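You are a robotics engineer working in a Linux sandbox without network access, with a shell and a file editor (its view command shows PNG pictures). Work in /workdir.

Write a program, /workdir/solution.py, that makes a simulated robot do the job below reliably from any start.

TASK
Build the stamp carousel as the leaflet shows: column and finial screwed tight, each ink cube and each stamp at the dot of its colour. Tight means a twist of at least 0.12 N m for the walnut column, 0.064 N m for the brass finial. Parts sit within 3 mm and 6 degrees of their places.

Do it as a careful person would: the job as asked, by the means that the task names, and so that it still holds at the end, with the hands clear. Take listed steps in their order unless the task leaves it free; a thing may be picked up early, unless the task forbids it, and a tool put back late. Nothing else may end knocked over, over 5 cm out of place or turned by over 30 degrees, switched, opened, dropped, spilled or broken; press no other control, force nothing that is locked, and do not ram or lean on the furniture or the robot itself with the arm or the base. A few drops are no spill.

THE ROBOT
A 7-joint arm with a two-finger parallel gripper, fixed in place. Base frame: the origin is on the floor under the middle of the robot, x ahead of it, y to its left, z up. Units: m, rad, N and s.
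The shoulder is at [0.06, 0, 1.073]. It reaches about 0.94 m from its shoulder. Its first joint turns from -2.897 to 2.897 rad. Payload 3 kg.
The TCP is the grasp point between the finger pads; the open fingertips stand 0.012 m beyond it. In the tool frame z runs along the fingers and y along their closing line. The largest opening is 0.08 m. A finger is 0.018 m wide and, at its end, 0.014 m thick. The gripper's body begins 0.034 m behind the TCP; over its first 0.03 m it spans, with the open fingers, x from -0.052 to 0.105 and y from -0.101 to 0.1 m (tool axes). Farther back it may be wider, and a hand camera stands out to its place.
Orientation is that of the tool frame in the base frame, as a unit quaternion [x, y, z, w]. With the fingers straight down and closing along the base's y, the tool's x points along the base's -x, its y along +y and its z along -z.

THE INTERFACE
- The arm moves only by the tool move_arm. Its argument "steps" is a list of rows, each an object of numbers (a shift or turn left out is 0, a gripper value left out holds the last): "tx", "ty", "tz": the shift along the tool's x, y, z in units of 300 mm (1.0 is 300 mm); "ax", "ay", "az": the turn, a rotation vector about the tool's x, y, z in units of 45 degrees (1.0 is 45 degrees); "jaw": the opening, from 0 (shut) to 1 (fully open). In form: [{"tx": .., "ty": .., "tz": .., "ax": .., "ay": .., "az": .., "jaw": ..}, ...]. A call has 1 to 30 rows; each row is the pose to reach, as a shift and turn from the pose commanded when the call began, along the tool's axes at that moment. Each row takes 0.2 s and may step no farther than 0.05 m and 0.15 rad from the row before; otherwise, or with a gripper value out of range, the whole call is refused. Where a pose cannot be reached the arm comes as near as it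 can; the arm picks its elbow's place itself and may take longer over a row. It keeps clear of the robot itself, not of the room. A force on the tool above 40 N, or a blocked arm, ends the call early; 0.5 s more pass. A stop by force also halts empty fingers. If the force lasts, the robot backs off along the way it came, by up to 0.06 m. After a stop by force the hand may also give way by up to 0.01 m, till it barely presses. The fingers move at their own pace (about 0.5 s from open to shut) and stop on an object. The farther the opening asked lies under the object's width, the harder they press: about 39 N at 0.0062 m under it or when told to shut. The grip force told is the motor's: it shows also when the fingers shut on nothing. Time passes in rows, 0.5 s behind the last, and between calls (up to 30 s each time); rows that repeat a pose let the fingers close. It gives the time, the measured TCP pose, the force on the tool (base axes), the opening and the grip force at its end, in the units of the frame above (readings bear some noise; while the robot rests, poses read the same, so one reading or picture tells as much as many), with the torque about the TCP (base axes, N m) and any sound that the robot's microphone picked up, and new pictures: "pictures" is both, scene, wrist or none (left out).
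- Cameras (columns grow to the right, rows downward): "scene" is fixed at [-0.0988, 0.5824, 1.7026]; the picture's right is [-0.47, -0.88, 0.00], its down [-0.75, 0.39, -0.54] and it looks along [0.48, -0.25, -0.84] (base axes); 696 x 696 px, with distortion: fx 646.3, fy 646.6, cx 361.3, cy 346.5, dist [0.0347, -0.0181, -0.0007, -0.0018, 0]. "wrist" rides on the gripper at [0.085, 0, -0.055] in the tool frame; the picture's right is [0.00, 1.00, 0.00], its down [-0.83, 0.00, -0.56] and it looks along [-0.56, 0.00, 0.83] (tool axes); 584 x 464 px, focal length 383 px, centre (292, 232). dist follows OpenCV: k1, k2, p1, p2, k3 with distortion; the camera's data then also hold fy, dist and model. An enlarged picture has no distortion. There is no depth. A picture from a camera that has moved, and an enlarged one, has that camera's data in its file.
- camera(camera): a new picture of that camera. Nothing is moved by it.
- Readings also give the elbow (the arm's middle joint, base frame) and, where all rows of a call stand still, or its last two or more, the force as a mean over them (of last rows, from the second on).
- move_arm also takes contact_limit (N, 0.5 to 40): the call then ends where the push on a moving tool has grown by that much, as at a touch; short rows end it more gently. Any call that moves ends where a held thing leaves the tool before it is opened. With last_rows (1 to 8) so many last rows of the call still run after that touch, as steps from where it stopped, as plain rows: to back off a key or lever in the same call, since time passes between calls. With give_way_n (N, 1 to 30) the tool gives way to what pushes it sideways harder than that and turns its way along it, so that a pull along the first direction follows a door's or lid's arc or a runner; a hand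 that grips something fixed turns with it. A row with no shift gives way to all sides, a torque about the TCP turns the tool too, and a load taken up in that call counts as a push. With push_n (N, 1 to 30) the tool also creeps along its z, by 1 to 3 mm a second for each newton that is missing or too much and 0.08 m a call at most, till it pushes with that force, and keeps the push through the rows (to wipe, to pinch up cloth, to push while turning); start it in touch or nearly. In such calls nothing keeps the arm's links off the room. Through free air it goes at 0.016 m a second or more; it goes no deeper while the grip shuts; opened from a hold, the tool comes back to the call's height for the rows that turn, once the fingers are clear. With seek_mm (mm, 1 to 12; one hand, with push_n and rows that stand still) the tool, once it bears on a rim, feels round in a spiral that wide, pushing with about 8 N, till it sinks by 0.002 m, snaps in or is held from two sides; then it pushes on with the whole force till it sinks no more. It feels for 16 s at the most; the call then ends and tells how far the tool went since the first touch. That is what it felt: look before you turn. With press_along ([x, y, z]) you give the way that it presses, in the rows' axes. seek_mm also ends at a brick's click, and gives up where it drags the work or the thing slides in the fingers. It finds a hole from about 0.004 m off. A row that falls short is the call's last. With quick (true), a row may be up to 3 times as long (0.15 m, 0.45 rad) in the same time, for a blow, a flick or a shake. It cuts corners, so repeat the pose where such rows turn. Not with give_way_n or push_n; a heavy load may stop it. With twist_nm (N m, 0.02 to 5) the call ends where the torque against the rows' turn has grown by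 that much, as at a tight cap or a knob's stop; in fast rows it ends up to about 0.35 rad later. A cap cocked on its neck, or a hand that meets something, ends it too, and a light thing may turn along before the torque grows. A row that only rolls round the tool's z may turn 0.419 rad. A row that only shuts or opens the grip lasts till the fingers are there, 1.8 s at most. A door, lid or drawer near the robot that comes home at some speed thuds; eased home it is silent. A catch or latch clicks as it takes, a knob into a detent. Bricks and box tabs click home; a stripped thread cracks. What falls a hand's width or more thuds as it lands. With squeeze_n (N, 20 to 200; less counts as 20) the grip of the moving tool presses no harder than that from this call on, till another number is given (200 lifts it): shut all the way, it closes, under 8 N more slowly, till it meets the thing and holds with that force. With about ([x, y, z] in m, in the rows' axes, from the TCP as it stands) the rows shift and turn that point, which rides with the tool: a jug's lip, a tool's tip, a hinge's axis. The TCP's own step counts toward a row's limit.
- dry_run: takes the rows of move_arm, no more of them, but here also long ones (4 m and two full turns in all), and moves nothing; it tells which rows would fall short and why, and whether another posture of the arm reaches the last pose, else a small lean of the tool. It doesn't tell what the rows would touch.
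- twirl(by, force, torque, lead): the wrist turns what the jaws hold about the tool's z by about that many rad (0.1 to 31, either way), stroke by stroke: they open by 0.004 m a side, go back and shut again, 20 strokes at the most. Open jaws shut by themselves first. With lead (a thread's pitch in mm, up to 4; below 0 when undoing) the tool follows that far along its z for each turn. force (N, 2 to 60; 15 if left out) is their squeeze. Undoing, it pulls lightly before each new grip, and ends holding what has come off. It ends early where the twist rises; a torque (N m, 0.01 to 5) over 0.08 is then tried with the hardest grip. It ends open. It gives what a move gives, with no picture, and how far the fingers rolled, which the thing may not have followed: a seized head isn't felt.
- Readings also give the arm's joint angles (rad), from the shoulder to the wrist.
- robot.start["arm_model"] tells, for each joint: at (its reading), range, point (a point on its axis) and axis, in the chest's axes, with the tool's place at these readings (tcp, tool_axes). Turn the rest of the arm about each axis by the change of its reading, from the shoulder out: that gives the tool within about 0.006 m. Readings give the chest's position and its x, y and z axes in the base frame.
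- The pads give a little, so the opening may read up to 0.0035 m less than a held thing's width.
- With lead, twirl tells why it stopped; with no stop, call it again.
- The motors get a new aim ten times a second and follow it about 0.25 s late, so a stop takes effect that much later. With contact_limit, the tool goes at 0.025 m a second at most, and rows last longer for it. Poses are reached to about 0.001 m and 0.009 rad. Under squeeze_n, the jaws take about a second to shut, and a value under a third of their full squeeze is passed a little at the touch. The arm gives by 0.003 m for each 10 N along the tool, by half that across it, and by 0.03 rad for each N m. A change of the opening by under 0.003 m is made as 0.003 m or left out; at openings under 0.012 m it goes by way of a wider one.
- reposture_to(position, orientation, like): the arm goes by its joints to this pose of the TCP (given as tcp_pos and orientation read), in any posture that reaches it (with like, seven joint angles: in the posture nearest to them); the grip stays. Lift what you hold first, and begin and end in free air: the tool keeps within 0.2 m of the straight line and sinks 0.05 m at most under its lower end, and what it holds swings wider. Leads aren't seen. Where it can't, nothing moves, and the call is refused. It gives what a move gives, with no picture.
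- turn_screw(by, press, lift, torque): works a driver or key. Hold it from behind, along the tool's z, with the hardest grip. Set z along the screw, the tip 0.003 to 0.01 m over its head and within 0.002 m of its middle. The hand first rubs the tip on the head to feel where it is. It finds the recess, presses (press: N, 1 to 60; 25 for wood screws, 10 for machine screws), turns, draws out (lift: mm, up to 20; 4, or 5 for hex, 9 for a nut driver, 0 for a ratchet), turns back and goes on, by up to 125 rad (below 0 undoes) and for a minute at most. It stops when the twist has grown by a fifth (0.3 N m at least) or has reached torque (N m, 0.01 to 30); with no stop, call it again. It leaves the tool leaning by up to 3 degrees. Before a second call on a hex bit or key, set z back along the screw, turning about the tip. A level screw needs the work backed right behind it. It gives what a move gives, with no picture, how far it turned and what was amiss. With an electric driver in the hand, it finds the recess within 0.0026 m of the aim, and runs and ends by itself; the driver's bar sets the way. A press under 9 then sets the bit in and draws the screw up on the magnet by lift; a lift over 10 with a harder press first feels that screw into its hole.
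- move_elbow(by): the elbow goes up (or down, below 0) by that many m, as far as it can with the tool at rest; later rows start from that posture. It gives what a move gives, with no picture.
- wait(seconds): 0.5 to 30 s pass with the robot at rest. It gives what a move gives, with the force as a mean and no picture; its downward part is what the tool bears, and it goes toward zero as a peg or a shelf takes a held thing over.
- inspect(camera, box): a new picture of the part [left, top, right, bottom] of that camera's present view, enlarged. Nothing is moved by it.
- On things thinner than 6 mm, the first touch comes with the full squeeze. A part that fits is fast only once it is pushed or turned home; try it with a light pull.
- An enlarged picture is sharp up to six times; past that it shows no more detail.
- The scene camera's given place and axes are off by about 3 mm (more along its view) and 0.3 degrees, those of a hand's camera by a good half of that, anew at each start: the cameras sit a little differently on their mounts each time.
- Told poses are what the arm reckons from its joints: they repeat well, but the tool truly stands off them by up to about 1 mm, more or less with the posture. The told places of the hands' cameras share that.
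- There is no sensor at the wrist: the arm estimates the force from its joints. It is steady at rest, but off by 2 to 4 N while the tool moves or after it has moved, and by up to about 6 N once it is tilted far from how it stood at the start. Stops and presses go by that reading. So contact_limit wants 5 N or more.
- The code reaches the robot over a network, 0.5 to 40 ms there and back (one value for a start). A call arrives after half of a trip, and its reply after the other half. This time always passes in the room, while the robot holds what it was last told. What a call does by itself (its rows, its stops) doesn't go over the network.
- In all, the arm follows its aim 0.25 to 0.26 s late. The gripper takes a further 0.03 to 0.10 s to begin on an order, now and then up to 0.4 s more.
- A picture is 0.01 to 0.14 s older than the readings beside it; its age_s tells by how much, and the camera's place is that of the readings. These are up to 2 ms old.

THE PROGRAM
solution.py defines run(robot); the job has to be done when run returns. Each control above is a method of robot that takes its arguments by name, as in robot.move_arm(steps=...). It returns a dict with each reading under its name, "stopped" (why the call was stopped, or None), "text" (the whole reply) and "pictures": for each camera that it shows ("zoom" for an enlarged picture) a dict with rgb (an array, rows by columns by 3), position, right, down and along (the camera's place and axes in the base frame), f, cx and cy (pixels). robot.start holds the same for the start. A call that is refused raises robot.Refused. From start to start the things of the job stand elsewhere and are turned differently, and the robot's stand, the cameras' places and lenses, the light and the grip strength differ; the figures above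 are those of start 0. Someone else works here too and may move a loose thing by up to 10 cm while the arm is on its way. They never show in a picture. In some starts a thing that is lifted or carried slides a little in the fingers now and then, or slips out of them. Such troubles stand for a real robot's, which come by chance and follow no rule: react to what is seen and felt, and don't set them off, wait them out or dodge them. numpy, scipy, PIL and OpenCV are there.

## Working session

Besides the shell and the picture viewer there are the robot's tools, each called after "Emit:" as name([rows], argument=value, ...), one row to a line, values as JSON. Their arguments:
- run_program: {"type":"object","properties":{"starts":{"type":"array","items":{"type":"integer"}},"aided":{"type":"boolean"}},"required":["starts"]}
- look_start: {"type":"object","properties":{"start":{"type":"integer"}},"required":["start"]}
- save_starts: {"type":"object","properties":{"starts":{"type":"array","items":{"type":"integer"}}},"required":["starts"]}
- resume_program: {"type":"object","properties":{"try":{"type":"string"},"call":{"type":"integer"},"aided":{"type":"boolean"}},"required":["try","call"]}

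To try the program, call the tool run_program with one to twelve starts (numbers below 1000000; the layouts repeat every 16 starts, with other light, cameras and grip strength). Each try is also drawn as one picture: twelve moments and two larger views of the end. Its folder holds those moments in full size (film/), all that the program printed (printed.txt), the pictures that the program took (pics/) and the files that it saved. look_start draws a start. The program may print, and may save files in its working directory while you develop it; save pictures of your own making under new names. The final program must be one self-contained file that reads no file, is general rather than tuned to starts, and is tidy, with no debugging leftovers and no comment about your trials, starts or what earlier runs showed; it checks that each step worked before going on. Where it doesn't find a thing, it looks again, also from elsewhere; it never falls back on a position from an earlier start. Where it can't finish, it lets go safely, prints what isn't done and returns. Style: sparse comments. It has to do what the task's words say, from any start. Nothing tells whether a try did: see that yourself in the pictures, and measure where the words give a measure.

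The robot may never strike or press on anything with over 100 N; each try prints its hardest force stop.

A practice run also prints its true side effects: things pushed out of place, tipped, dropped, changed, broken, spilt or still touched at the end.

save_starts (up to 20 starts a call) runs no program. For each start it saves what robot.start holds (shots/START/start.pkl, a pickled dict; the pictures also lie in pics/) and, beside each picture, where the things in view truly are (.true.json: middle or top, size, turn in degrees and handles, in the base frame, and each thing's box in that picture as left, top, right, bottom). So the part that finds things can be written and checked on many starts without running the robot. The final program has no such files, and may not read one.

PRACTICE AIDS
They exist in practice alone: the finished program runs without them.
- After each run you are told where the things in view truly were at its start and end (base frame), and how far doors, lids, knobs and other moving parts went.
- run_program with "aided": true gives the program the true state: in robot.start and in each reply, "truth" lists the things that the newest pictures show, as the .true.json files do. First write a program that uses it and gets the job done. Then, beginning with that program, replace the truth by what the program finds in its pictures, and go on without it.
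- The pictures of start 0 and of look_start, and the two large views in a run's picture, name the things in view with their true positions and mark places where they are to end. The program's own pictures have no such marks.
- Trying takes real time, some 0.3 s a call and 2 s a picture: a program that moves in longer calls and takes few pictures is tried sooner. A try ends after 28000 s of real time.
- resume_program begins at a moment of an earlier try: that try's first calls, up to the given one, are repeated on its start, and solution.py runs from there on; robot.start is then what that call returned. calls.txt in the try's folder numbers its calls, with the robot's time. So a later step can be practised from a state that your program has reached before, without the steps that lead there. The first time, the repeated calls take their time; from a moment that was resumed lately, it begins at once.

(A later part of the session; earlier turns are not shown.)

```bash
cd /workdir/dev; cat src/c_vision.py src/d_bench.py
```

```text
# ---------------------------------------------------------------- pictures

MAT_TINT = np.array([0.58, 1.0, 1.0])
ANY = (-9, 9)
COLOURS = {  # ranges of hue, saturation and brightness (against the picture's median)
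    "red": [((-12, 12), (0.45, 9), ANY)],
    "orange": [((14, 30), (0.62, 9), ANY)],
    "yellow": [((44, 60), (0.55, 9), ANY)],
    "green": [((92, 141), (0.27, 9), ANY)],
    "blue": [((202, 234), (0.38, 9), ANY)],
    "purple": [((248, 297), (0.26, 9), ANY)],
    "pink": [((322, 369), (0.19, 0.53), ANY)],
    "black": [(None, (-9, 0.19), (-9, 0.95))],
    "brass": [((32, 47), (0.58, 9), ANY), ((47, 110), (0.45, 9), (-9, 0.7))],
    "walnut": [((12, 31), (0.28, 0.6), ANY), ((10, 110), (0.1, 0.6), (-9, 0.45))],
    "teal": [((152, 200), (0.22, 0.7), ANY)],
}


def within(values, low, high, soft):
    return np.clip(np.minimum(values - low, high - values) / soft + 0.5, 0, 1)


def blur(image, sigma):
    return cv2.GaussianBlur(image, (0, 0), sigma)


def sample(image, pixels):
    flat = pixels.reshape(len(pixels), -1, 2).astype(np.float32)
    values = cv2.remap(image, flat, None, cv2.INTER_LINEAR)
    return values.reshape(pixels.shape[:-1] + image.shape[2:])


class Camera:
    """What is learnt about a camera: its white balance, and how it truly sits on its mount."""

    def __init__(self, name, size):
        self.name, self.size = name, size
        self.gains = np.ones(3)
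        self.correction = Pose(np.zeros(3))

    def balance(self, view):
        mat = (view.likeness("teal") > 0.9) & (view.brightness > 0.6)
        if mat.sum() > 2000:
            colour = np.median(view.rgb[mat], axis=0)
            self.gains = self.gains * MAT_TINT * colour[1] / colour


class View:
    def __init__(self, picture, camera, fingers=None, scale=1.0):
        self.picture, self.camera, self.fingers = picture, camera, fingers
        self.told = Pose(picture["position"], np.column_stack([picture[k] for k in ("right", "down", "along")]))
        rgb = picture["rgb"]
        if scale != 1:
            rgb = cv2.resize(rgb, None, fx=scale, fy=scale, interpolation=cv2.INTER_AREA)
        self.f = picture["f"] * scale
        self.centre = np.array([picture["cx"], picture["cy"]]) * scale - 0.5
        self.rgb = blur((rgb * camera.gains).astype(np.float32), 0.8)
        self.hue, self.saturation, value = cv2.split(cv2.cvtColor(self.rgb / 255, cv2.COLOR_RGB2HSV))
        self.brightness = value / max(np.median(value), 0.1)
        self.cache = {}
        self.clear = np.ones(rgb.shape[:2], np.float32)
        if fingers:
            self.clear -= self.silhouette(*fingers, grow=1.2 * MM)

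    @property
    def pose(self):
        return self.told @ self.camera.correction

    def project(self, points):
        local = self.pose.local(points)
        return local[..., :2] / np.maximum(local[..., 2:], 0.01) * self.f + self.centre

    def on_plane(self, pixels, z):
        pose, flat = self.pose, (pixels - self.centre) / self.f
        rays = np.concatenate([flat, np.ones_like(flat[..., :1])], axis=-1) @ pose.R.T
        return pose.p + rays * (z - pose.p[2]) / np.minimum(rays[..., 2:], -0.05)

    def pixel_size(self, point):
        return norm(point - self.told.p) / self.f

    def shows(self, points):
        return sample(self.clear, self.project(points)) > 0.9

    def reduced(self, point, pixel_size=1.1 * MM):
        scale = 1 / max(1, round(pixel_size / self.pixel_size(point)))
        if scale not in self.cache:
            self.cache[scale] = self if scale == 1 else View(self.picture, self.camera, self.fingers, scale)
        return self.cache[scale]

    def silhouette(self, pieces, pose, grow=0.0):
        mask = np.zeros(self.hue.shape, np.uint8)
        for piece in pieces:
            points = pose.place(piece)
            if self.pose.local(points)[:, 2].min() > 0.01:
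                hull = cv2.convexHull(np.round(self.project(points) * 8).astype(np.int32))
                cv2.fillConvexPoly(mask, hull, 1, shift=3)
                if grow:
                    width = int(2 * grow / self.pixel_size(points.mean(0))) + 1
                    cv2.polylines(mask, [hull], True, 1, width, shift=3)
        return mask

    def likeness(self, colour):
        if colour not in self.cache:
            self.cache[colour] = 0
            for hues, saturations, brightness in COLOURS[colour]:
                match = within(self.saturation, *saturations, 0.1) * within(self.brightness, *brightness, 0.15)
                if hues:
                    half = (hues[1] - hues[0]) / 2
                    match *= within(wrap(self.hue - hues[0] - half, 360), -half, half, 5)
                self.cache[colour] = np.maximum(self.cache[colour], match * self.clear).astype(np.float32)
        return self.cache[colour]

    def edge_strength(self, pixels, normals):
        """Contrast across the normals; changes of colour count more than those a shadow could make."""
        if "edges" not in self.cache:
            tint = unit(blur(self.rgb, 3))
            light = norm(blur(self.rgb, 6), axis=2, keepdims=True) + 40
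            slopes = [cv2.Sobel(self.rgb, cv2.CV_32F, k, 1 - k) / 8 / light for k in (1, 0)]
            gx, gy = [4 * g - 3 * (g * tint).sum(2, keepdims=True) * tint for g in slopes]
            self.cache["edges"] = np.dstack([(a * b).sum(2) * self.clear for a, b in ((gx, gx), (gx, gy), (gy, gy))])
        xx, xy, yy = np.moveaxis(sample(self.cache["edges"], pixels), -1, 0)
        x, y = normals[:, :1], normals[:, 1:]
        across = xx * x * x + 2 * xy * x * y + yy * y * y
        return np.sqrt(np.maximum(across - 2 * (xx + yy - across), 0))


# ---------------------------------------------------------------- matching shapes to pictures

CLEAR_EDGE = 0.06


def hidden_by(others, points, eye):
    hidden = np.zeros(len(points), bool)
    if len(points):
        middle = points.mean(0)
        sight, spread = unit(middle - eye), norm(points - middle, axis=1).max()
        for other in others:
            if norm(np.cross(other.middle - eye, sight)) < other.shape.radius + spread:
                hidden |= other.shape.hides(other.pose.local(points), other.pose.local(eye))
    return hidden


def outline(view, shape, pose, others):
    """Visible points of the shape's edges, with the directions across them in space and in the picture."""
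    eye = pose.local(view.pose.p)
    spacing = max(shape.radius / 22, 2.5 * view.pixel_size(pose.p))
    rims = []
    for piece in shape.pieces:
        hull = cv2.convexHull(view.project(pose.place(piece)).astype(np.float32), returnPoints=False)
        rims.append(along_line(closed(piece[hull[:, 0]]), spacing))
    points, tangents = (np.vstack(x) for x in zip(*rims))
    across = unit(np.cross(tangents, points - eye))
    free = ~shape.hides(points + 0.7 * MM * across + 3 * MM * unit(points - eye), eye, 0)
    creases, tangents = shape.creases
    seen = ~shape.hides(creases, eye)
    points = pose.place(np.vstack([points[free], creases[seen]]))
    across = np.vstack([across[free], unit(np.cross(tangents, creases - eye))[seen]]) @ pose.R.T
    keep = view.shows(points) & ~hidden_by(others, points, view.pose.p)
    points, across = points[keep], across[keep]
    return points, across, unit(view.project(points + MM * across) - view.project(points))


def nearest_edges(view, points, across, normals, reach):
    """For each point, how far across it the likeliest edge lies, and how clear that is."""
    pixel = view.pixel_size(points.mean(0))
    reach = max(reach, 2 * pixel)
    steps = np.linspace(-reach, reach, 2 * int(reach / pixel / 0.7) + 1)
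    strength = view.edge_strength(view.project(points[:, None] + steps[:, None] * across[:, None]), normals)
    before, peak, after = strength[:, :-2], strength[:, 1:-1], strength[:, 2:]
    clarity = np.where((peak > before) & (peak >= after), peak ** 2 / (peak ** 2 + CLEAR_EDGE ** 2), 0)
    best = np.arange(len(points)), (clarity * np.sqrt(peak) * np.exp(-1.5 * (steps[1:-1] / reach) ** 2)).argmax(1)
    fraction = (after - before)[best] / (2 * (2 * peak - before - after)[best].clip(1e-9))
    return steps[1:-1][best[1]] + fraction.clip(-1, 1) * (steps[1] - steps[0]), clarity[best]


def fit(shape, pose, views, others, slack, frame=None, reaches=(4, 3, 2, 1.2, 0.7), mount_slack=None):
    """Draws the shape onto its edges in the views. Slack tells how freely it may shift and turn in the frame."""
    frame = frame or Pose(pose.p)
    start = frame.inverse() @ pose
    firmness = np.diag(1 / np.r_[slack, mount_slack if mount_slack is not None else []] ** 2)
    total = np.zeros(len(firmness))
    for reach in np.array(reaches) * MM:
        rows, found = [], []
        for view in views:
            points, across, normals = outline(view, shape, pose, others)
            if len(points) < 8:
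                continue
            row = [across @ frame.R, np.cross(points - frame.place(total[:3]), across) @ frame.R]
            if mount_slack is not None:
                row += [-across @ view.pose.R, -np.cross(points - view.pose.p, across) @ view.pose.R]
            rows.append(np.hstack(row))
            noise = np.full(len(points), 0.12 * MM + 0.4 * view.pixel_size(pose.p))
            found.append(np.c_[np.column_stack(nearest_edges(view, points, across, normals, reach)), noise])
        if not rows:
            break
        J, (offset, clarity, noise) = np.vstack(rows), np.vstack(found).T
        step = np.zeros(len(total))
        for width in (0.7, 0.5, 0.35, 0.25, 0.25, 0.25):
            miss = (offset - J @ step) / np.maximum(width * reach, noise)
            weighted = J.T * clarity / (1 + miss ** 2) ** 2 / (3 * noise) ** 2
            step = np.linalg.solve(weighted @ J + firmness, weighted @ offset - firmness @ total)
        total += step
        pose = frame @ Pose(total[:3], turn(total[3:6])) @ start
        if mount_slack is not None:
            camera = views[0].camera
            camera.correction = camera.correction @ Pose(step[6:9], turn(step[9:]))
    return pose


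def edge_match(shape, pose, view, others):
    """The share of the shape's edges that the view bears out, and how many points tell so."""
    points, across, normals = outline(view, shape, pose, others)
    if len(points) < 8:
        return 0.0, 0
    offset, clarity = nearest_edges(view, points, across, normals, 1.2 * MM)
    tolerance = 0.4 * MM + 0.6 * view.pixel_size(pose.p)
    return np.mean(clarity * np.exp(-0.5 * (offset / tolerance) ** 2)), len(points)


def spread_pixels(mask, count=50):
    pixels = cv2.findNonZero(mask)
    return np.zeros((0, 2)) if pixels is None else pixels[np.linspace(0, len(pixels) - 1, count).astype(int), 0]


def colour_match(part, pose, view, others, moved):
    """How well the colours agree with the part's, for each of some moves across the picture."""
    if part.dots:
        places = pose.place(np.array(list(part.dots.values())))
        seen = view.shows(places) & ~hidden_by(others, places, view.pose.p)
        if not seen.any():
            return np.full(len(moved), 0.2)
        patches = [(colour, view.project(place + ring(6, 0, n=12) * MM), 1 / seen.sum())
                   for colour, place in itertools.compress(zip(part.dots, places), seen)]
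    else:
        inside = view.silhouette(part.coloured, pose)
        around = view.silhouette(part.coloured, pose, 5 * MM) - inside
        patches = [(part.colour, spread_pixels(inside), 1), (part.colour, spread_pixels(around), -0.7)]
    return sum((weight * sample(view.likeness(colour), pixels[:, None] + moved).mean(0)
                for colour, pixels, weight in patches if len(pixels)), np.zeros(len(moved)))


def rough_match(part, pose, views, others, shifts):
    """How well edges and colour agree with the part at each shift of the pose."""
    middle = pose.place(part.shape.middle)
    scores, weight = np.zeros(len(shifts)), 0.3
    for view in views:
        view = view.reduced(middle)
        points, _, normals = outline(view, part.shape, pose, others)
        if len(points) < 8:
            continue
        share = view.shows(pose.place(part.shape.corners)).mean()
        moved = view.project(middle + shifts) - view.project(middle)
        some = slice(None, None, len(points) // 70 + 1)
        strength = view.edge_strength(view.project(points[some])[:, None] + moved, normals[some])
        edges = np.mean(strength / (strength + CLEAR_EDGE), axis=0)
        scores += share * (edges + colour_match(part, pose, view, others, moved))
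        weight += share
    return scores / weight


def shift_grid(span, step, heights=(0,)):
    line = np.arange(-round(span / step), round(span / step) + 1) * step
    return np.array(list(itertools.product(line, line, heights)))


def colour_spots(view, colour, z, size, count):
    """Pixels at which a patch of that colour and about that size stands out."""
    sigma = size / view.pixel_size(view.on_plane(view.centre, z))
    likeness = view.likeness(colour)
    spots = blur(likeness, 0.6 * sigma) - blur(likeness, 1.8 * sigma)
    width = int(3 * sigma) | 1
    rows, columns = np.nonzero((spots == cv2.dilate(spots, np.ones((width, width)))) & (spots > 0.07))
    order = np.argsort(-spots[rows, columns])[:count]
    return np.c_[columns, rows][order].astype(float)


def poses_from_dots(view, dots, z):
    """Level poses at that height, best first, that lay a pattern of coloured dots onto the view."""
    spots = {colour: view.on_plane(colour_spots(view, colour, z, 8 * MM, 7), z + place[2]) @ [1, 1j, 0]
             for colour, place in dots.items()}
    pattern = {colour: place @ [1, 1j, 0] for colour, place in dots.items()}
    ranked = []
    for a, b in itertools.combinations(dots, 2):
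        for p, q in itertools.product(spots[a], spots[b]):
            twist = (q - p) / (pattern[b] - pattern[a])
            if abs(abs(twist) - 1) > 0.06:
                continue
            centre = p - twist * pattern[a]
            misses = [abs(spots[c] - centre - twist * pattern[c]).min(initial=1) for c in dots]
            votes = np.exp(-0.5 * (np.array(misses) / (4 * MM)) ** 2).sum()
            if votes > 2.3:
                ranked.append((votes, Pose([centre.real, centre.imag, z], turn(Z * np.angle(twist)))))
    return [pose for _, pose in sorted(ranked, key=lambda entry: -entry[0])]


# ---------------------------------------------------------------- the parts and the bench

FOOT_DOTS = {colour: np.array([x, y, 12.6]) * MM for colour, (x, y) in zip(("blue", "black", "red", "green"), RECESSES)}
WHEEL_DOTS = {colour: 34 * MM * level(-k * np.pi / 3) + 5.2 * MM * Z
              for k, colour in enumerate(("green", "yellow", "orange", "pink", "purple", "blue"))}
CUBE_ORDER = ("black", "blue", "green", "red")
STAMP_ORDER = ("yellow", "orange", "pink", "purple", "blue", "green")
UPRIGHT, ON_SIDE, UPSIDE_DOWN = range(3)
SIDE_TILT = {"cube": np.pi / 2, "finial": np.pi / 2, "column": np.pi / 2, "stamp": 1.66}
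LANDMARKS = {"cube": (16,), "finial": (13,), "column": (5, 35, 65, 95), "stamp": (10, 55)}
FREE = np.array([30 * MM, 30 * MM, 5 * MM, 0.2, 0.2, 0.5])
LEVEL = np.array([30 * MM, 30 * MM, 3 * MM, 1e-4, 1e-4, 0.5])
ROCKING = np.array([30 * MM, 30 * MM, 1e-6, 0.005, 0.005, 0.5])
VIEW_DOUBT = 2.5 * MM


def rest_of(pose):
    return UPRIGHT if pose.tilt < 0.8 else ON_SIDE if pose.tilt < 2.4 else UPSIDE_DOWN


def merit(found):
    return found[0] + 0.6 * found[1]


def is_wrong_way_round(pose, views):
    """The finial's ends look alike, but for the hole in the lower one."""
    evidence = 0
    for view, (height, sign) in itertools.product(views, ((0, -1), (21, 1))):
        facing = sign * pose.axis @ unit(view.pose.p - pose.p)
        hole, face = pose.place(lathe((1, height), (2.2, height)) * MM), pose.place(ring(6, height) * MM)
        if facing > 0.25 and view.shows(face).all():
            hole, face = (sample(view.rgb, view.project(points)) for points in (hole, face))
            brass = np.median(face, axis=0)
            contrast = (norm(hole - brass, axis=1).mean() - np.median(norm(face - brass, axis=1))) / (norm(brass) + 1)
            evidence += sign * facing * np.clip(contrast - 0.1, -0.1, 0.2)
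    return evidence > 0


class Part:
    def __init__(self, kind, colour=None, cubes=()):
        self.kind, self.colour, self.cubes = kind, colour, cubes
        self.name = f"{colour} {kind}" if colour else kind
        self.shape = SHAPES[kind]
        self.coloured = self.shape.pieces[:{"cube": 1, "column": 3}.get(kind)]
        self.pose = None
        self.placed = False

    @property
    def dots(self):
        """The coloured dots on it; a cube that covers a dot stands in for it."""
        if self.kind == "wheel":
            return WHEEL_DOTS
        return {cube.colour: FOOT_DOTS[cube.colour] + Z * CUBE_HEIGHT * cube.placed for cube in self.cubes}

    @property
    def middle(self):
        return self.pose.place(self.shape.middle)

    def resting(self, rest, yaw, spot):
        """Its pose when it rests in that way with its middle over the spot."""
        R = turn(Z * yaw) @ turn(Y * (0, SIDE_TILT.get(self.kind), np.pi)[rest])
        p = spot - R @ self.shape.middle
        return Pose([p[0], p[1], spot[2] - (self.shape.corners @ R[2]).min()], R)

    def yaws(self, rest):
        if rest == ON_SIDE:
            return np.arange(20) * np.pi / 10
        return np.arange(6) * np.pi / 12 if self.kind == "cube" else [0.0]


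class Bench:
    """Where the board and the parts are believed to be."""

    def __init__(self, shoulder):
        self.shoulder = shoulder
        self.board = None
        self.cubes = [Part("cube", colour) for colour in CUBE_ORDER]
        self.stamps = [Part("stamp", colour) for colour in STAMP_ORDER]
        self.foot, self.wheel = Part("foot", cubes=self.cubes), Part("wheel")
        self.peg, self.leaflet = Part("peg"), Part("leaflet")
        self.column, self.finial = Part("column", "walnut"), Part("finial", "brass")
        self.parts = [self.foot, self.wheel, *self.stamps, self.column, self.finial, *self.cubes[::-1]]

    def others(self, *excepted):
        return [part for part in self.parts + [self.peg, self.leaflet] if part.pose and part not in excepted]

    def fitted(self):
        return [part for part in self.parts if part.placed]

    def loose(self):
        return [part for part in self.parts[1:] if part.pose and not part.placed]

    @property
    def top_base(self):
        return self.wheel if self.wheel.placed else self.foot

    def is_covered(self, part):
        """Whether it is the foot, and the wheel is over it."""
        return part is self.foot and self.wheel.pose and norm((self.wheel.pose.p - part.pose.p)[:2]) < 0.08

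    def is_base(self, part):
        """Whether it is the foot or the wheel, and known to stand level at its proper height."""
        return part.placed and bool(part.dots)

    def hangs(self, part):
        """Whether it is a stamp whose neck is in a notch of the mounted wheel."""
        if part.kind != "stamp" or not self.wheel.placed:
            return False
        x, y, z = self.wheel.pose.local(part.pose.p)
        return np.hypot(x, y) < 0.085 and -0.05 < z < -0.02

    def map_board(self, views, z=None):
        """Lays a rectangle round the teal mat; without a height, the mat's width tells it."""
        plane = views[0].pose.p[2] - 1 if z is None else z
        points = []
        for view in views:
            mat = cv2.morphologyEx((view.likeness("teal") > 0.5).astype(np.uint8), cv2.MORPH_OPEN, np.ones((5, 5)))
            outlines = cv2.findContours(mat, cv2.RETR_EXTERNAL, cv2.CHAIN_APPROX_SIMPLE)[0]
            large = [line[:, 0] for line in outlines if cv2.contourArea(line) > 0.012 * mat.size]
            points += [view.on_plane(line.astype(float), plane)[:, :2] for line in large]
        if not points:
            raise Trouble("the board is not in view")
        centre, sides, angle = cv2.minAreaRect(np.vstack(points).astype(np.float32))
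        centre = np.r_[centre, plane]
        if z is None:
            centre += (views[0].pose.p - centre) * (1 - 2 * MAT_HALF_WIDTH / min(sides))
        yaw = np.radians(angle) + (np.pi / 2 if sides[1] > sides[0] else 0)
        if level(yaw + np.pi / 2) @ (centre - self.shoulder) < 0:
            yaw += np.pi
        self.board = Pose(centre, turn(Z * yaw))
        self.map_leaflet(views)

    def map_leaflet(self, views):
        """The leaflet leans behind the board; along its lower edge, wood gives way to pale paper."""
        edge = block(np.linspace(-0.21, 0.21, 43), (-7 * MM, 4 * MM), [0])
        places = self.board.place(block(np.arange(-0.14, 0.15, 0.01), np.arange(0.2, 0.34, 0.002), [-BOARD_THICKNESS]))
        best = -np.inf
        for yaw in self.board.yaw + np.radians(np.arange(-15, 16)):
            points, scores = places[:, None] + edge @ turn(Z * yaw).T, 0
            for view in views:
                paleness = sample(0.5 - view.saturation.clip(0, 0.45), view.project(points))
                seen = view.shows(points)
                scores += ((paleness[:, 1::2] - paleness[:, ::2]) * seen[:, 1::2] * seen[:, ::2]).sum(1)
            if scores.max() > best:
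                best, self.leaflet.pose = scores.max(), Pose(places[scores.argmax()], turn(Z * yaw))

    def inset(self, points):
        """How far inside the board's edge the points lie."""
        return (BOARD_HALF - abs(self.board.local(points)[..., :2])).min(-1)

    def ground(self, point):
        z = self.board.p[2] - BOARD_THICKNESS * (self.inset(point) < 0)
        if self.foot.pose and abs(self.foot.pose.local(point)[:2]).max() < 0.072:
            z = self.foot.pose.p[2] + FOOT_TOP
        return np.array([point[0], point[1], z])

    def is_plausible(self, part, pose):
        if self.inset(pose.place(part.shape.middle)) < -0.2:
            return False
        core = pose.place(part.shape.middle + 0.5 * (part.shape.corners - part.shape.middle))
        return self.is_base(part) or all(np.mean(other.shape.gap(other.pose.local(core)) < 0) < 0.3
                                         for other in self.others(part, self.peg))

    def settle(self, part, pose, views):
        """Fits the part to the views; it is taken to be level unless they speak against that."""
        others = self.others(part, self.peg)
        if self.is_base(part):
            return fit(part.shape, pose, views, others, ROCKING)
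        pose = fit(part.shape, pose, views, others, FREE, Pose(pose.place(part.shape.middle)))
        if part is self.finial and is_wrong_way_round(pose, views):
            pose = pose.turned(pose.R[:, 1] * np.pi, pose.place(10.2 * MM * Z))
            pose = fit(part.shape, pose, views, others, FREE, Pose(pose.place(part.shape.middle)))
        up = Z * np.sign(pose.axis[2])
        lean = angle_between(pose.axis, up)
        if lean > 0.4:
            return pose
        levelled = pose.turned(swing(pose.axis, up), pose.place(part.shape.middle))
        levelled = fit(part.shape, levelled, views, others, LEVEL, reaches=(2, 1.2, 0.7))
        gain = self.edge_share(part, pose, views) - self.edge_share(part, levelled, views)
        return pose if lean > 0.06 and gain > 0.05 else levelled

    def edge_share(self, part, pose, views):
        others = self.others(part, self.peg)
        shares, counts = np.array([edge_match(part.shape, pose, view, others) for view in views]).T
        return shares @ counts / (counts.sum() + 10)

    def quality(self, part, pose, views):
        """How well the views bear out the part's edges and its colour there."""
        others = self.others(part, self.peg)
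        colour = max(colour_match(part, pose, view, others, np.zeros((1, 2)))[0] for view in views)
        return self.edge_share(part, pose, views), colour

    def best_of(self, part, guesses, views, shifts, keep=3):
        others = self.others(part, self.peg)
        ranked = []
        for pose in guesses:
            scores = rough_match(part, pose, views, others, shifts)
            ranked.append((scores.max(), pose + shifts[scores.argmax()]))
        best = (0, 0, None)
        for _, pose in sorted(ranked, key=lambda entry: -entry[0])[:keep]:
            pose = self.settle(part, pose, views)
            edges, colour = self.quality(part, pose, views)
            in_view = part.dots or any(view.shows(pose.place(part.shape.middle[None]))[0] for view in views)
            if in_view and self.is_plausible(part, pose):
                best = max(best, (edges, colour, pose), key=merit)
        return best

    def guesses(self, part, views, rest):
        if part.dots:
            heights = [part.pose.p[2]] if part.placed else [self.board.p[2]]
            if not part.placed and self.column.placed:
                heights.append(self.column.pose.p[2] + COLUMN_SHOULDER)
            return [pose for view, z in itertools.product(views, heights) if rest == UPRIGHT
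                    for pose in poses_from_dots(view, part.dots, z)[:2]]
        poses = []
        for view in views:
            spots = [pixel for pixel in colour_spots(view, part.colour, self.board.p[2], 12 * MM, 20)
                     if self.is_unexplained(part, view, pixel)]
            for pixel, yaw, height in itertools.product(spots[:8 if rest == UPRIGHT else 4], part.yaws(rest), LANDMARKS[part.kind]):
                pose = part.resting(rest, yaw, self.ground(view.on_plane(pixel, self.board.p[2] + 0.02)))
                mark = pose.place(Z * height * MM)
                pose = pose + (view.on_plane(pixel, mark[2]) - mark)
                pose = part.resting(rest, yaw, self.ground(pose.place(part.shape.middle)))
                if not any(norm(pose.p - p.p) < 8 * MM and norm(pose.R - p.R) < 0.01 for p in poses):
                    poses.append(pose)
        return [pose for pose in poses if self.is_plausible(part, pose)]

    def is_unexplained(self, part, view, pixel):
        point = view.on_plane(pixel, self.board.p[2])
        if self.inset(point) < -0.22:
            return False
        for other in self.others(part, self.peg):
            if other.dots:
                dots = other.pose.place(np.array(list(other.dots.values())))
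                if norm(view.on_plane(pixel, dots[0, 2]) - dots, axis=1).min() < 8 * MM:
                    return False
            elif other.shape.hides(other.pose.local(point[None]), other.pose.local(view.pose.p))[0]:
                return False
        return True

    def search(self, part, views, least=0.3):
        """Looks for the part anywhere in the views; tells whether it was found."""
        shifts = shift_grid(12 * MM, 2 * MM)
        best = (0, 0, None)
        for rest in (UPRIGHT, UPSIDE_DOWN, ON_SIDE):
            if rest != UPSIDE_DOWN or part.kind == "cube":
                best = max(best, self.best_of(part, self.guesses(part, views, rest), views, shifts), key=merit)
            if merit(best) > 0.8:
                break
        return self.accept(part, best, least)

    def remeasure(self, part, views):
        """Looks for the part close to where it is believed to be; tells whether it was found."""
        shifts = shift_grid(6 * MM, 1.5 * MM, np.array([0] if self.is_base(part) else [-6, -3, 0, 3, 6]) * MM)
        spins = np.arange(-10, 11) * 0.04 if part is self.wheel else [0]
        best = self.best_of(part, [part.pose.turned(part.pose.axis * spin, part.pose.p) for spin in spins], views, shifts)
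        if not part.dots and (best[0] < 0.62 or best[2].tilt > 0.01):
            leans = [part.pose.turned(0.27 * level(k * np.pi / 3), part.middle) for k in range(6)]
            leans.append(part.pose.turned(swing(part.pose.axis, Z), part.middle))
            best = max(best, self.best_of(part, leans, views, shifts), key=merit)
        return self.accept(part, best, 0.42, 0.55, 0 if self.finial.placed and len(views) > 1 else VIEW_DOUBT)

    def accept(self, part, found, least, least_without_colour=1, doubt=VIEW_DOUBT):
        edges, colour, pose = found
        if edges < (least if colour > 0.15 else least_without_colour):
            return False
        if self.is_base(part):
            self.move_base(part, pose, doubt)
        else:
            part.pose = pose
        return True

    def move_base(self, base, pose, doubt):
        """A shift within the doubt is ignored. What is fitted goes along, but only the stamps turn with the wheel."""
        old = base.pose
        new = Pose(pose.p if norm(pose.p - old.p) > doubt else old.p, turn(Z * pose.yaw))
        for part in self.fitted():
            if base is self.foot or part is base or part.kind == "stamp":
                part.pose = new @ old.inverse() @ part.pose
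            else:
                part.pose = part.pose + (new.p - old.p)
```

```bash
cd /workdir/dev; cat src/e_plan.py; cat tail.py
```

```text
# ---------------------------------------------------------------- planning

GRIPS = {  # heights along a part's axis at which it may be gripped, with its width there; the first serves to fit it
    "cube": ((14, 32), (9, 32)), "finial": ((8, 26), (14, 26)), "wheel": ((13, 30),),
    "stamp": ((53, 24), (7, 32), (30, 10)), "column": ((104, 12), (75, 22), (45, 22))}
LENGTHS = {"finial": 21, "stamp": 64}  # of the parts that can also be gripped by their ends
SETTLES_FROM = {"cube": 0.2, "finial": 0.2, "wheel": 0.03, "stamp": 0.06, "column": 0.05}
GRIP_DEPTH, JAW_ROOM, HOVER, FOREARM_RADIUS = 7 * MM, 13 * MM, 60 * MM, 78 * MM
STANCES = np.array([tool_down(0) @ turn(Y * pitch) for pitch in np.radians(np.arange(-60, 61))])


def distances(boxes, points):
    return norm(np.maximum(boxes[:, :1] - points, points - boxes[:, -1:]).clip(0), axis=2)


class Grasp:
    def __init__(self, part, height, width, around, lean, depth, aside):
        self.style = (height, *lean, depth, aside)
        self.width = width * MM
        self.opening = self.width + JAW_ROOM
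        R = turn(Z * around) @ turn(lean) @ tool_down(0)
        self.hand = Pose(Z * height * MM + R @ [aside, 0, -depth], R)
        self.tool = part.pose @ self.hand
        self.hover = self.tool + -HOVER * self.tool.axis
        self.lean = angle_between(self.tool.axis, -Z)


class Planner:
    def __init__(self, bench, arm):
        self.bench, self.arm = bench, arm
        self.barred = []  # tool poses to which the arm found no way

    def is_free(self, tool, opening, margin, close=(), load=None):
        """Whether the hand, and its load (a part and its pose in the hand), keep clear of everything."""
        bench = self.bench
        boxes = hand_boxes(opening)
        corners = tool.place(boxes.reshape(-1, 3))
        if np.any(corners[:, 2] + BOARD_THICKNESS * (bench.inset(corners) < -3 * MM) < bench.board.p[2] + 2 * MM):
            return False
        skin = None
        if load:
            skin = (tool @ load[1]).place(load[0].shape.skin)
        for part in bench.others(load and load[0]):
            if norm(part.middle - tool.p) > part.shape.radius + 0.2:
                continue
            room = 1 * MM if part in close else margin
            near = boxes[distances(boxes, tool.local(part.middle))[:, 0] < part.shape.radius + room]
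            if len(near) and distances(near, tool.local(part.pose.place(part.shape.skin))).min() < room:
                return False
            points = corners if skin is None or part in close else np.vstack([corners, skin])
            points = points[norm(points - part.middle, axis=1) < part.shape.radius + room]
            if len(points) and part.shape.gap(part.pose.local(points)).min() < 0.7 * room:
                return False
        return True

    def is_forearm_free(self, q, load=None):
        balls = self.arm.chain.forearm(q)
        if balls[:, 2].min() < self.bench.board.p[2] + FOREARM_RADIUS:
            return False
        for part in self.bench.others(load and load[0]):
            near = balls[norm(balls - part.middle, axis=1) < part.shape.radius + FOREARM_RADIUS]
            if len(near) and norm(part.pose.local(near)[:, None] - part.shape.skin, axis=2).min() < FOREARM_RADIUS:
                return False
        return True

    def is_handy(self, tool, load=None):
        if any(tool.is_near(pose, 15 * MM, 0.35) for pose in self.barred):
            return False
        q = self.arm.chain.solve(tool)
        return q is not None and self.is_forearm_free(q, load)

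    def can_stand(self, tool, opening, margin=10 * MM, load=None):
        return self.is_free(tool, opening, margin, (), load) and self.is_handy(tool, load)

    def can_work(self, tool, retreat, opening, margin, close=(), load=None):
        """Whether the tool can get to a pose along a straight line, and back."""
        close = (self.bench.foot, self.bench.wheel, *close)
        return (all(self.is_free(tool + retreat * t, opening, margin, close, load) for t in (0, 0.25, 0.5, 1))
                and all(self.is_handy(tool + retreat * t, load) for t in (0, 1)))

    def can_follow(self, poses, load, twist):
        """Whether the joints stay within range from where they are, with the elbow twisted by no more than that."""
        chain, q = self.arm.chain, self.arm.joints
        low, high = np.minimum(chain.low, q - 0.02), np.maximum(chain.high, q + 0.02)
        was_free = False
        for pose in poses:
            q = chain.reach(q, pose)
            if q is None or np.any((q < low) | (q > high)):
                return False
            if self.is_forearm_free(q, load):
                was_free = True
            elif was_free:
                return False
        return was_free and abs(q[2]) < twist and abs(q[4]) < 1.8 and self.arm.would_reach(poses)

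    def awkwardness(self, tool):
        """How far the wrist is rolled from the middle of its range."""
        return abs(wrap(lean_and_yaw(tool.R)[1] - self.arm.chain.bearing(tool.p) - HANDY_YAW))

    def route(self, goal, load, twist, onward=None):
        """Up, across and down, no higher than need be; None if that cannot be done from the present posture."""
        start, chain = self.arm.pose, self.arm.chain
        joints = chain.solve(goal)
        roll = 0 if joints is None else joints[6] - self.arm.joints[6] - 0.5 * (self.arm.joints[4] - joints[4])
        hint = wrap(chain.bearing(goal.p) - chain.bearing(start.p)) - roll
        shift, tries = 0.03 if load else 0.04, 0
        usual = np.clip(start.p[2], goal.p[2], goal.p[2] + 0.08)
        for z in dict.fromkeys([usual, (usual + goal.p[2]) / 2, goal.p[2], *usual + np.r_[0:0.1:0.015, 0.12:0.3:0.04]]):
            a, b = (pose + Z * max(z - pose.p[2], 0) for pose in (start, goal))
            if all(self.is_free(pose, self.arm.opening, 14 * MM, (), load) for pose in glide(a, b, hint, 0.02, 0.2)[:-1]):
                legs = [glide(start, a, shift=shift), glide(a, b, hint, shift), glide(b, goal, shift=shift)]
                if self.can_follow(sum(legs, []) + glide(goal, onward or goal), load, twist):
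                    return list(itertools.compress(legs, (z - start.p[2] > 2 * MM, True, z - goal.p[2] > 2 * MM)))
                tries += 1
                if tries > 6:
                    break
        return None

    def grasps(self, part, straight):
        """Ways to grip the part as it lies, the plainest first."""
        up = part.pose.R[2]
        if part.kind == "cube":
            arounds = np.arange(4) * np.pi / 2
        else:
            arounds = heading(up if abs(up[2]) < 0.999 else self.bench.board.R[:, 0] @ part.pose.R) + np.arange(24) * np.pi / 12
        pitches = [0] if straight else np.radians(np.arange(-176, 184, 4))
        grips = [(rank, height, width, Y * pitch) for rank, (height, width) in enumerate(GRIPS[part.kind])
                 for pitch in pitches if not (straight and rank)]
        if part.kind in LENGTHS and not straight:
            grips += [(3, LENGTHS[part.kind] / 2, LENGTHS[part.kind], X * side * np.pi / 2) for side in (1, -1)]
        offsets = [(GRIP_DEPTH, 0), (GRIP_DEPTH, 3 * MM), (GRIP_DEPTH, -3 * MM)] if straight else [(GRIP_DEPTH, 0), (9 * MM, 0)]
        ranked = []
        for rank, height, width, lean in grips:
            R = turn(lean)
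            for around in arounds:
                _, roll, steepness = up @ turn(Z * around) @ R
                for depth, aside in offsets if abs(roll) < 0.5 and steepness > 0.55 else ():
                    grasp = Grasp(part, height, width, around, lean, depth, aside)
                    cost = grasp.lean + 2 * abs(roll) + 0.3 * rank + 100 * depth + 200 * abs(aside)
                    ranked.append((cost + 0.1 * self.awkwardness(grasp.tool), grasp))
        return [grasp for _, grasp in sorted(ranked, key=lambda entry: entry[0])]

    def can_take(self, part, grasp, margin):
        return self.can_work(grasp.tool, grasp.hover.p - grasp.tool.p, grasp.opening, margin, [part])

    def straight_grasp(self, part, liking=None):
        if rest_of(part.pose) != UPRIGHT:
            return None
        grasps = self.grasps(part, straight=True)
        if liking:
            grasps.sort(key=lambda grasp: norm(grasp.tool.R - liking.tool.R) > 0.3)
        return next((grasp for margin in (8 * MM, 4 * MM) for grasp in grasps if self.can_take(part, grasp, margin)),
                    None)

    def free_spots(self, part):
        """Places on the mat with room all round, at a handy reach."""
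        bench = self.bench
        spots = bench.board.place(block(np.arange(-0.32, 0.33, 0.02), np.arange(-0.08, 0.09, 0.02), [0]))
        room = np.full(len(spots), 0.1)
        for other in bench.others(part):
            skin = other.pose.place(other.shape.skin[::4])
            room = np.minimum(room, norm(spots[:, None, :2] - skin[:, :2], axis=2).min(1))
        reach = norm((spots - bench.shoulder)[:, :2], axis=1)
        cost = 0.1 * norm(spots - part.middle, axis=1) + 2 * (abs(reach - 0.56) - 0.13).clip(0) - room
        chosen = []
        for i in np.argsort(cost):
            if room[i] > 35 * MM and all(norm(spots[i] - spot) > 35 * MM for spot in chosen):
                chosen.append(spots[i])
        return chosen[:24]

    def set_down_stance(self, part, hand, rest, opening):
        """The tool's pose over a spot at the origin that leaves the part nearest to that rest, and how near."""
        held = hand.inverse()
        aim = (0, SIDE_TILT.get(part.kind, np.inf), np.pi)[rest]
        misses = abs(np.arccos(np.clip(STANCES[:, 2] @ held.axis, -1, 1)) - aim)
        floors = (STANCES[:, 2] @ held.place(part.shape.corners).T).min(1)
        clearances = (STANCES[:, 2] @ hand_boxes(opening).reshape(-1, 3).T).min(1) - floors
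        misses[clearances < 2.5 * MM] = np.inf
        best = (misses - 0.01 * STANCES[:, 0, 0]).argmin()
        if misses[best] > SETTLES_FROM[part.kind] + 0.1 * (rest == ON_SIDE):
            return None, np.inf
        x, y, _ = STANCES[best] @ held.place(part.shape.middle)
        return Pose([-x, -y, -floors[best]], STANCES[best]), misses[best]

    def can_stand_up(self, part, pose, opening):
        """Whether the hand could come slantwise at the top end of a part lying there."""
        R = tool_down(heading(pose.axis) + np.pi) @ turn(Y * 0.87)
        tool = Pose(pose.place(Z * GRIPS[part.kind][0][0] * MM) - 0.015 * R[:, 2], R)
        return self.can_work(tool, -tool.axis * 1.3 * HOVER, opening, 20 * MM, (), (part, tool.inverse() @ pose))

    def set_downs(self, part, hand, rest, opening, spots):
        """Tool poses at which the part may be let go in that rest, the best first."""
        stance, _ = self.set_down_stance(part, hand, rest, opening)
        if stance is None:
            return
        load = (part, hand.inverse())
        for choosy, spot in itertools.product((True, False) if rest == ON_SIDE else (False,), spots):
            for tool in sorted((Pose(spot, turn(Z * k * np.pi / 6)) @ stance for k in range(12)), key=self.awkwardness):
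                if (not choosy or self.can_stand_up(part, tool @ load[1], opening)) and all(
                        self.can_work(tool, way * HOVER, opening, 10 * MM, (), load) for way in (Z, -tool.axis)):
                    yield tool

    def removal(self, part):
        """A grasp, and the rest to leave the part in, that bring it nearer to standing within easy reach."""
        spots = self.free_spots(part)
        grasps = self.grasps(part, straight=False)
        styles = {grasp.style: grasp for grasp in grasps}
        for rest in range(max(rest_of(part.pose), ON_SIDE) + 1):
            misses = {style: self.set_down_stance(part, grasp.hand, rest, grasp.opening)[1]
                      for style, grasp in styles.items()}
            usable = sorted((g for g in grasps if misses[g.style] < 1), key=lambda g: int(misses[g.style] / 0.07))
            for margin, grasp in itertools.product((8 * MM, 4 * MM), usable):
                if misses[grasp.style] < 1 and self.can_take(part, grasp, margin):
                    if any(self.set_downs(part, grasp.hand, rest, grasp.opening, spots)):
                        return grasp, rest
                    misses[grasp.style] = np.inf
        return None, None


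# ================================================================ DEV ONLY
import time as _time, pickle as _pickle, traceback as _tb
np.set_printoptions(precision=1, suppress=True, linewidth=200)
_LOG = open("log.txt", "w", buffering=1)
_S = {"job": None, "truth": {}, "n": 0, "clock": 0, "last": None, "dump": []}
def _log(*a): print("%4d %6.1f" % (_S["n"], _S["clock"]), *a, file=_LOG)
def _tru(part):
    for n, t in _S["truth"].items():
        if n.split()[-1] == part.kind and (part.colour is None or n.split()[0] == part.colour): return t
def _desc(part, pose):
    if pose is None: return "None"
    m = pose.place(part.shape.middle); t = _tru(part)
    s = "%s t%.1f y%.1f" % (m * 1e3, np.degrees(pose.tilt), np.degrees(pose.yaw))
    return s + (" ERR %s tt%s" % ((m - t["centre"]) * 1e3, t["tilt"]) if t else "")
class _Robot:
    def __init__(s, r): s._r = r; s.start = r.start; s.Refused = r.Refused; s.take(r.start)
    def take(s, r):
        _S["clock"] = r.get("clock", _S["clock"])
        if r.get("truth"): _S["truth"].update({t["name"]: t for t in r["truth"]})
    def __getattr__(s, n):
        def f(**k):
            try: r = getattr(s._r, n)(**k)
            except s._r.Refused as e: _log("REFUSED", n, e); raise
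            _S["n"] += 1; s.take(r)
            if n == "dry_run":
                if "would fall short" in r: _log("    DRY", r["text"][:150])
                return r
            for p in (r.get("pictures") or {}).values(): p["call"] = _S["n"]
            std = ("clock", "tcp_pos", "orientation", "contact_force", "torque", "opening", "gripper_force", "joint angles", "elbow", "chest", "stops so far", "mean force", "truth", "pic", "joints allow", "hardest")
            ex = [l.replace("the force on the tool changed by as much as was asked", "TOUCH").split("; the commanded")[0][:170] for l in r["text"].split("\n") if l and not l.startswith(std)] if n not in ("camera", "inspect") else []
            if ex or n in ("reposture_to", "move_elbow"): _log("   ", n, np.array(r["tcp_pos"]) * 1e3, "F", r["contact_force"], "op", r["opening"], ex, "q", np.round(r["joint angles"], 1))
            return r
        return f
def _wrap(cls, name, post=None, pre=None):
    f = getattr(cls, name)
    def g(self, *a, **k):
        if pre: pre(self, *a, **k)
        r = f(self, *a, **k)
        if post: post(self, r, *a, **k)
        return r
    setattr(cls, name, g)
def _draw(tag, part, pose, views, others):
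    ims = []
    for v in views[:3]:
        im = v.picture["rgb"].copy()
        if pose is not None:
            for x, y in v.project(outline(v, part.shape, pose, others)[0]): cv2.circle(im, (int(x * 8), int(y * 8)), 5, (255, 0, 255), -1, cv2.LINE_AA, 3)
        ims.append(cv2.resize(im, (584, 464)))
    cv2.imwrite("v%04d_%s_%s.jpg" % (_S["n"], tag, part.name.replace(" ", "_")), np.hstack(ims)[..., ::-1])
def _pp(p): return p and (p.p, p.R)
def _state(kind, part, views):
    j = _S["job"]; b = j.bench
    e = dict(kind=kind, n=_S["n"], part=part.name, board=_pp(b.board), shoulder=b.shoulder, parts={p.name: (_pp(p.pose), p.placed) for p in b.parts + [b.peg, b.leaflet]},
             cams={c.name: (c.gains, _pp(c.correction)) for c in (j.wrist, j.scene)}, truth=dict(_S["truth"]), tool=_pp(j.arm.pose), in_hand=_pp(j.in_hand),
             views=[dict({k: x for k, x in v.picture.items() if k != "rgb"}, cam=v.camera.name, fingers=v.fingers and (v.fingers[0], _pp(v.fingers[1]))) for v in views])
    with open("dump.pkl", "ab") as f: _pickle.dump(e, f)
_wrap(Job, "__init__", post=lambda s, r, *a: _S.update(job=s))
_wrap(Bench, "accept", pre=lambda s, part, found, *a: (_log("  see", part.name, "e%.2f c%.2f" % found[:2], _desc(part, found[2])), _S.update(last=found[2])))
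_wrap(Bench, "remeasure", pre=lambda s, part, views: _state("rem", part, views), post=lambda s, r, part, views, **k: _draw("rem" if r else "REMFAIL", part, _S["last"] or part.pose, views, s.others(part, s.peg)))
_wrap(Bench, "search", pre=lambda s, part, views, *a: _state("search", part, views), post=lambda s, r, part, views, *a: (_S["n"] > 40 or not r) and _draw("search" if r else "SEARCHFAIL", part, _S["last"], views, s.others(part, s.peg)))
_wrap(Worker, "look", post=lambda s, r, *a, **k: (_S.update(view=r), _S.pop("loading", 0) and _state("load", s.held, [r])))
_wrap(Worker, "measure_load", pre=lambda s: _S.update(ih=s.in_hand, loading=1), post=lambda s, r: (_log("  load", s.held.name, "e%.2f" % edge_match(s.held.shape, s.held.pose, _S["view"], [])[0], "d", (s.in_hand.p - _S["ih"].p) * 1e3, "rot", np.degrees(turn_vector(s.in_hand.R @ _S["ih"].R.T)), "p", s.in_hand.p * 1e3, _desc(s.held, s.held.pose).partition("ERR")[2]), _draw("load", s.held, s.held.pose, [_S["view"]], [])))
_wrap(Worker, "take", pre=lambda s, part, g: _log(" take", part.name, g.style[0], np.degrees(g.style[1:3]), "aside", g.style[-1], "lean %.0f" % np.degrees(g.lean)), post=lambda s, r, *a: _log("  opening", s.arm.opening, s.arm.grip))
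_wrap(Worker, "lower", post=lambda s, r, *a, **k: _log("  lowered to %.1f" % (r * 1e3)))
_wrap(Worker, "put_aside", pre=lambda s, rest: _log(" put_aside", rest))
_wrap(Worker, "find", pre=lambda s, part: _log(" FIND", part.name))
_wrap(Worker, "unwind", pre=lambda s, g: _log(" UNWIND", s.arm.joints))
_wrap(Worker, "make_room", pre=lambda s, part, m: _log(" MAKE_ROOM", part.name))
_wrap(Worker, "calibrate", post=lambda s, r: _log(" mount", s.wrist.correction.p * 1e3, turn_vector(s.wrist.correction.R) * 1e3, _desc(s.bench.foot, s.bench.foot.pose)))
_wrap(Job, "is_home", post=lambda s, r, part, leeway=1: leeway < 3 and part.pose and _log("  home?", r, part.name, s.home(part).local(part.pose.p) * 1e3))
_wrap(Job, "catch_thread", post=lambda s, r: _log("  caught", r))
_wrap(Job, "attempt", pre=lambda s, step, *a, **k: _log("STEP", step.__name__, *[getattr(p, "name", p) for p in a]))
_init = Trouble.__init__
def _ti(s, *a): _log("TROUBLE", *a); _init(s, *a)
Trouble.__init__ = _ti
_run = run
def run(robot):
    t = _time.process_time()
    try: _run(_Robot(robot))
    except Exception: _log(_tb.format_exc()); raise
    _log("END cpu %.0f" % (_time.process_time() - t))
```

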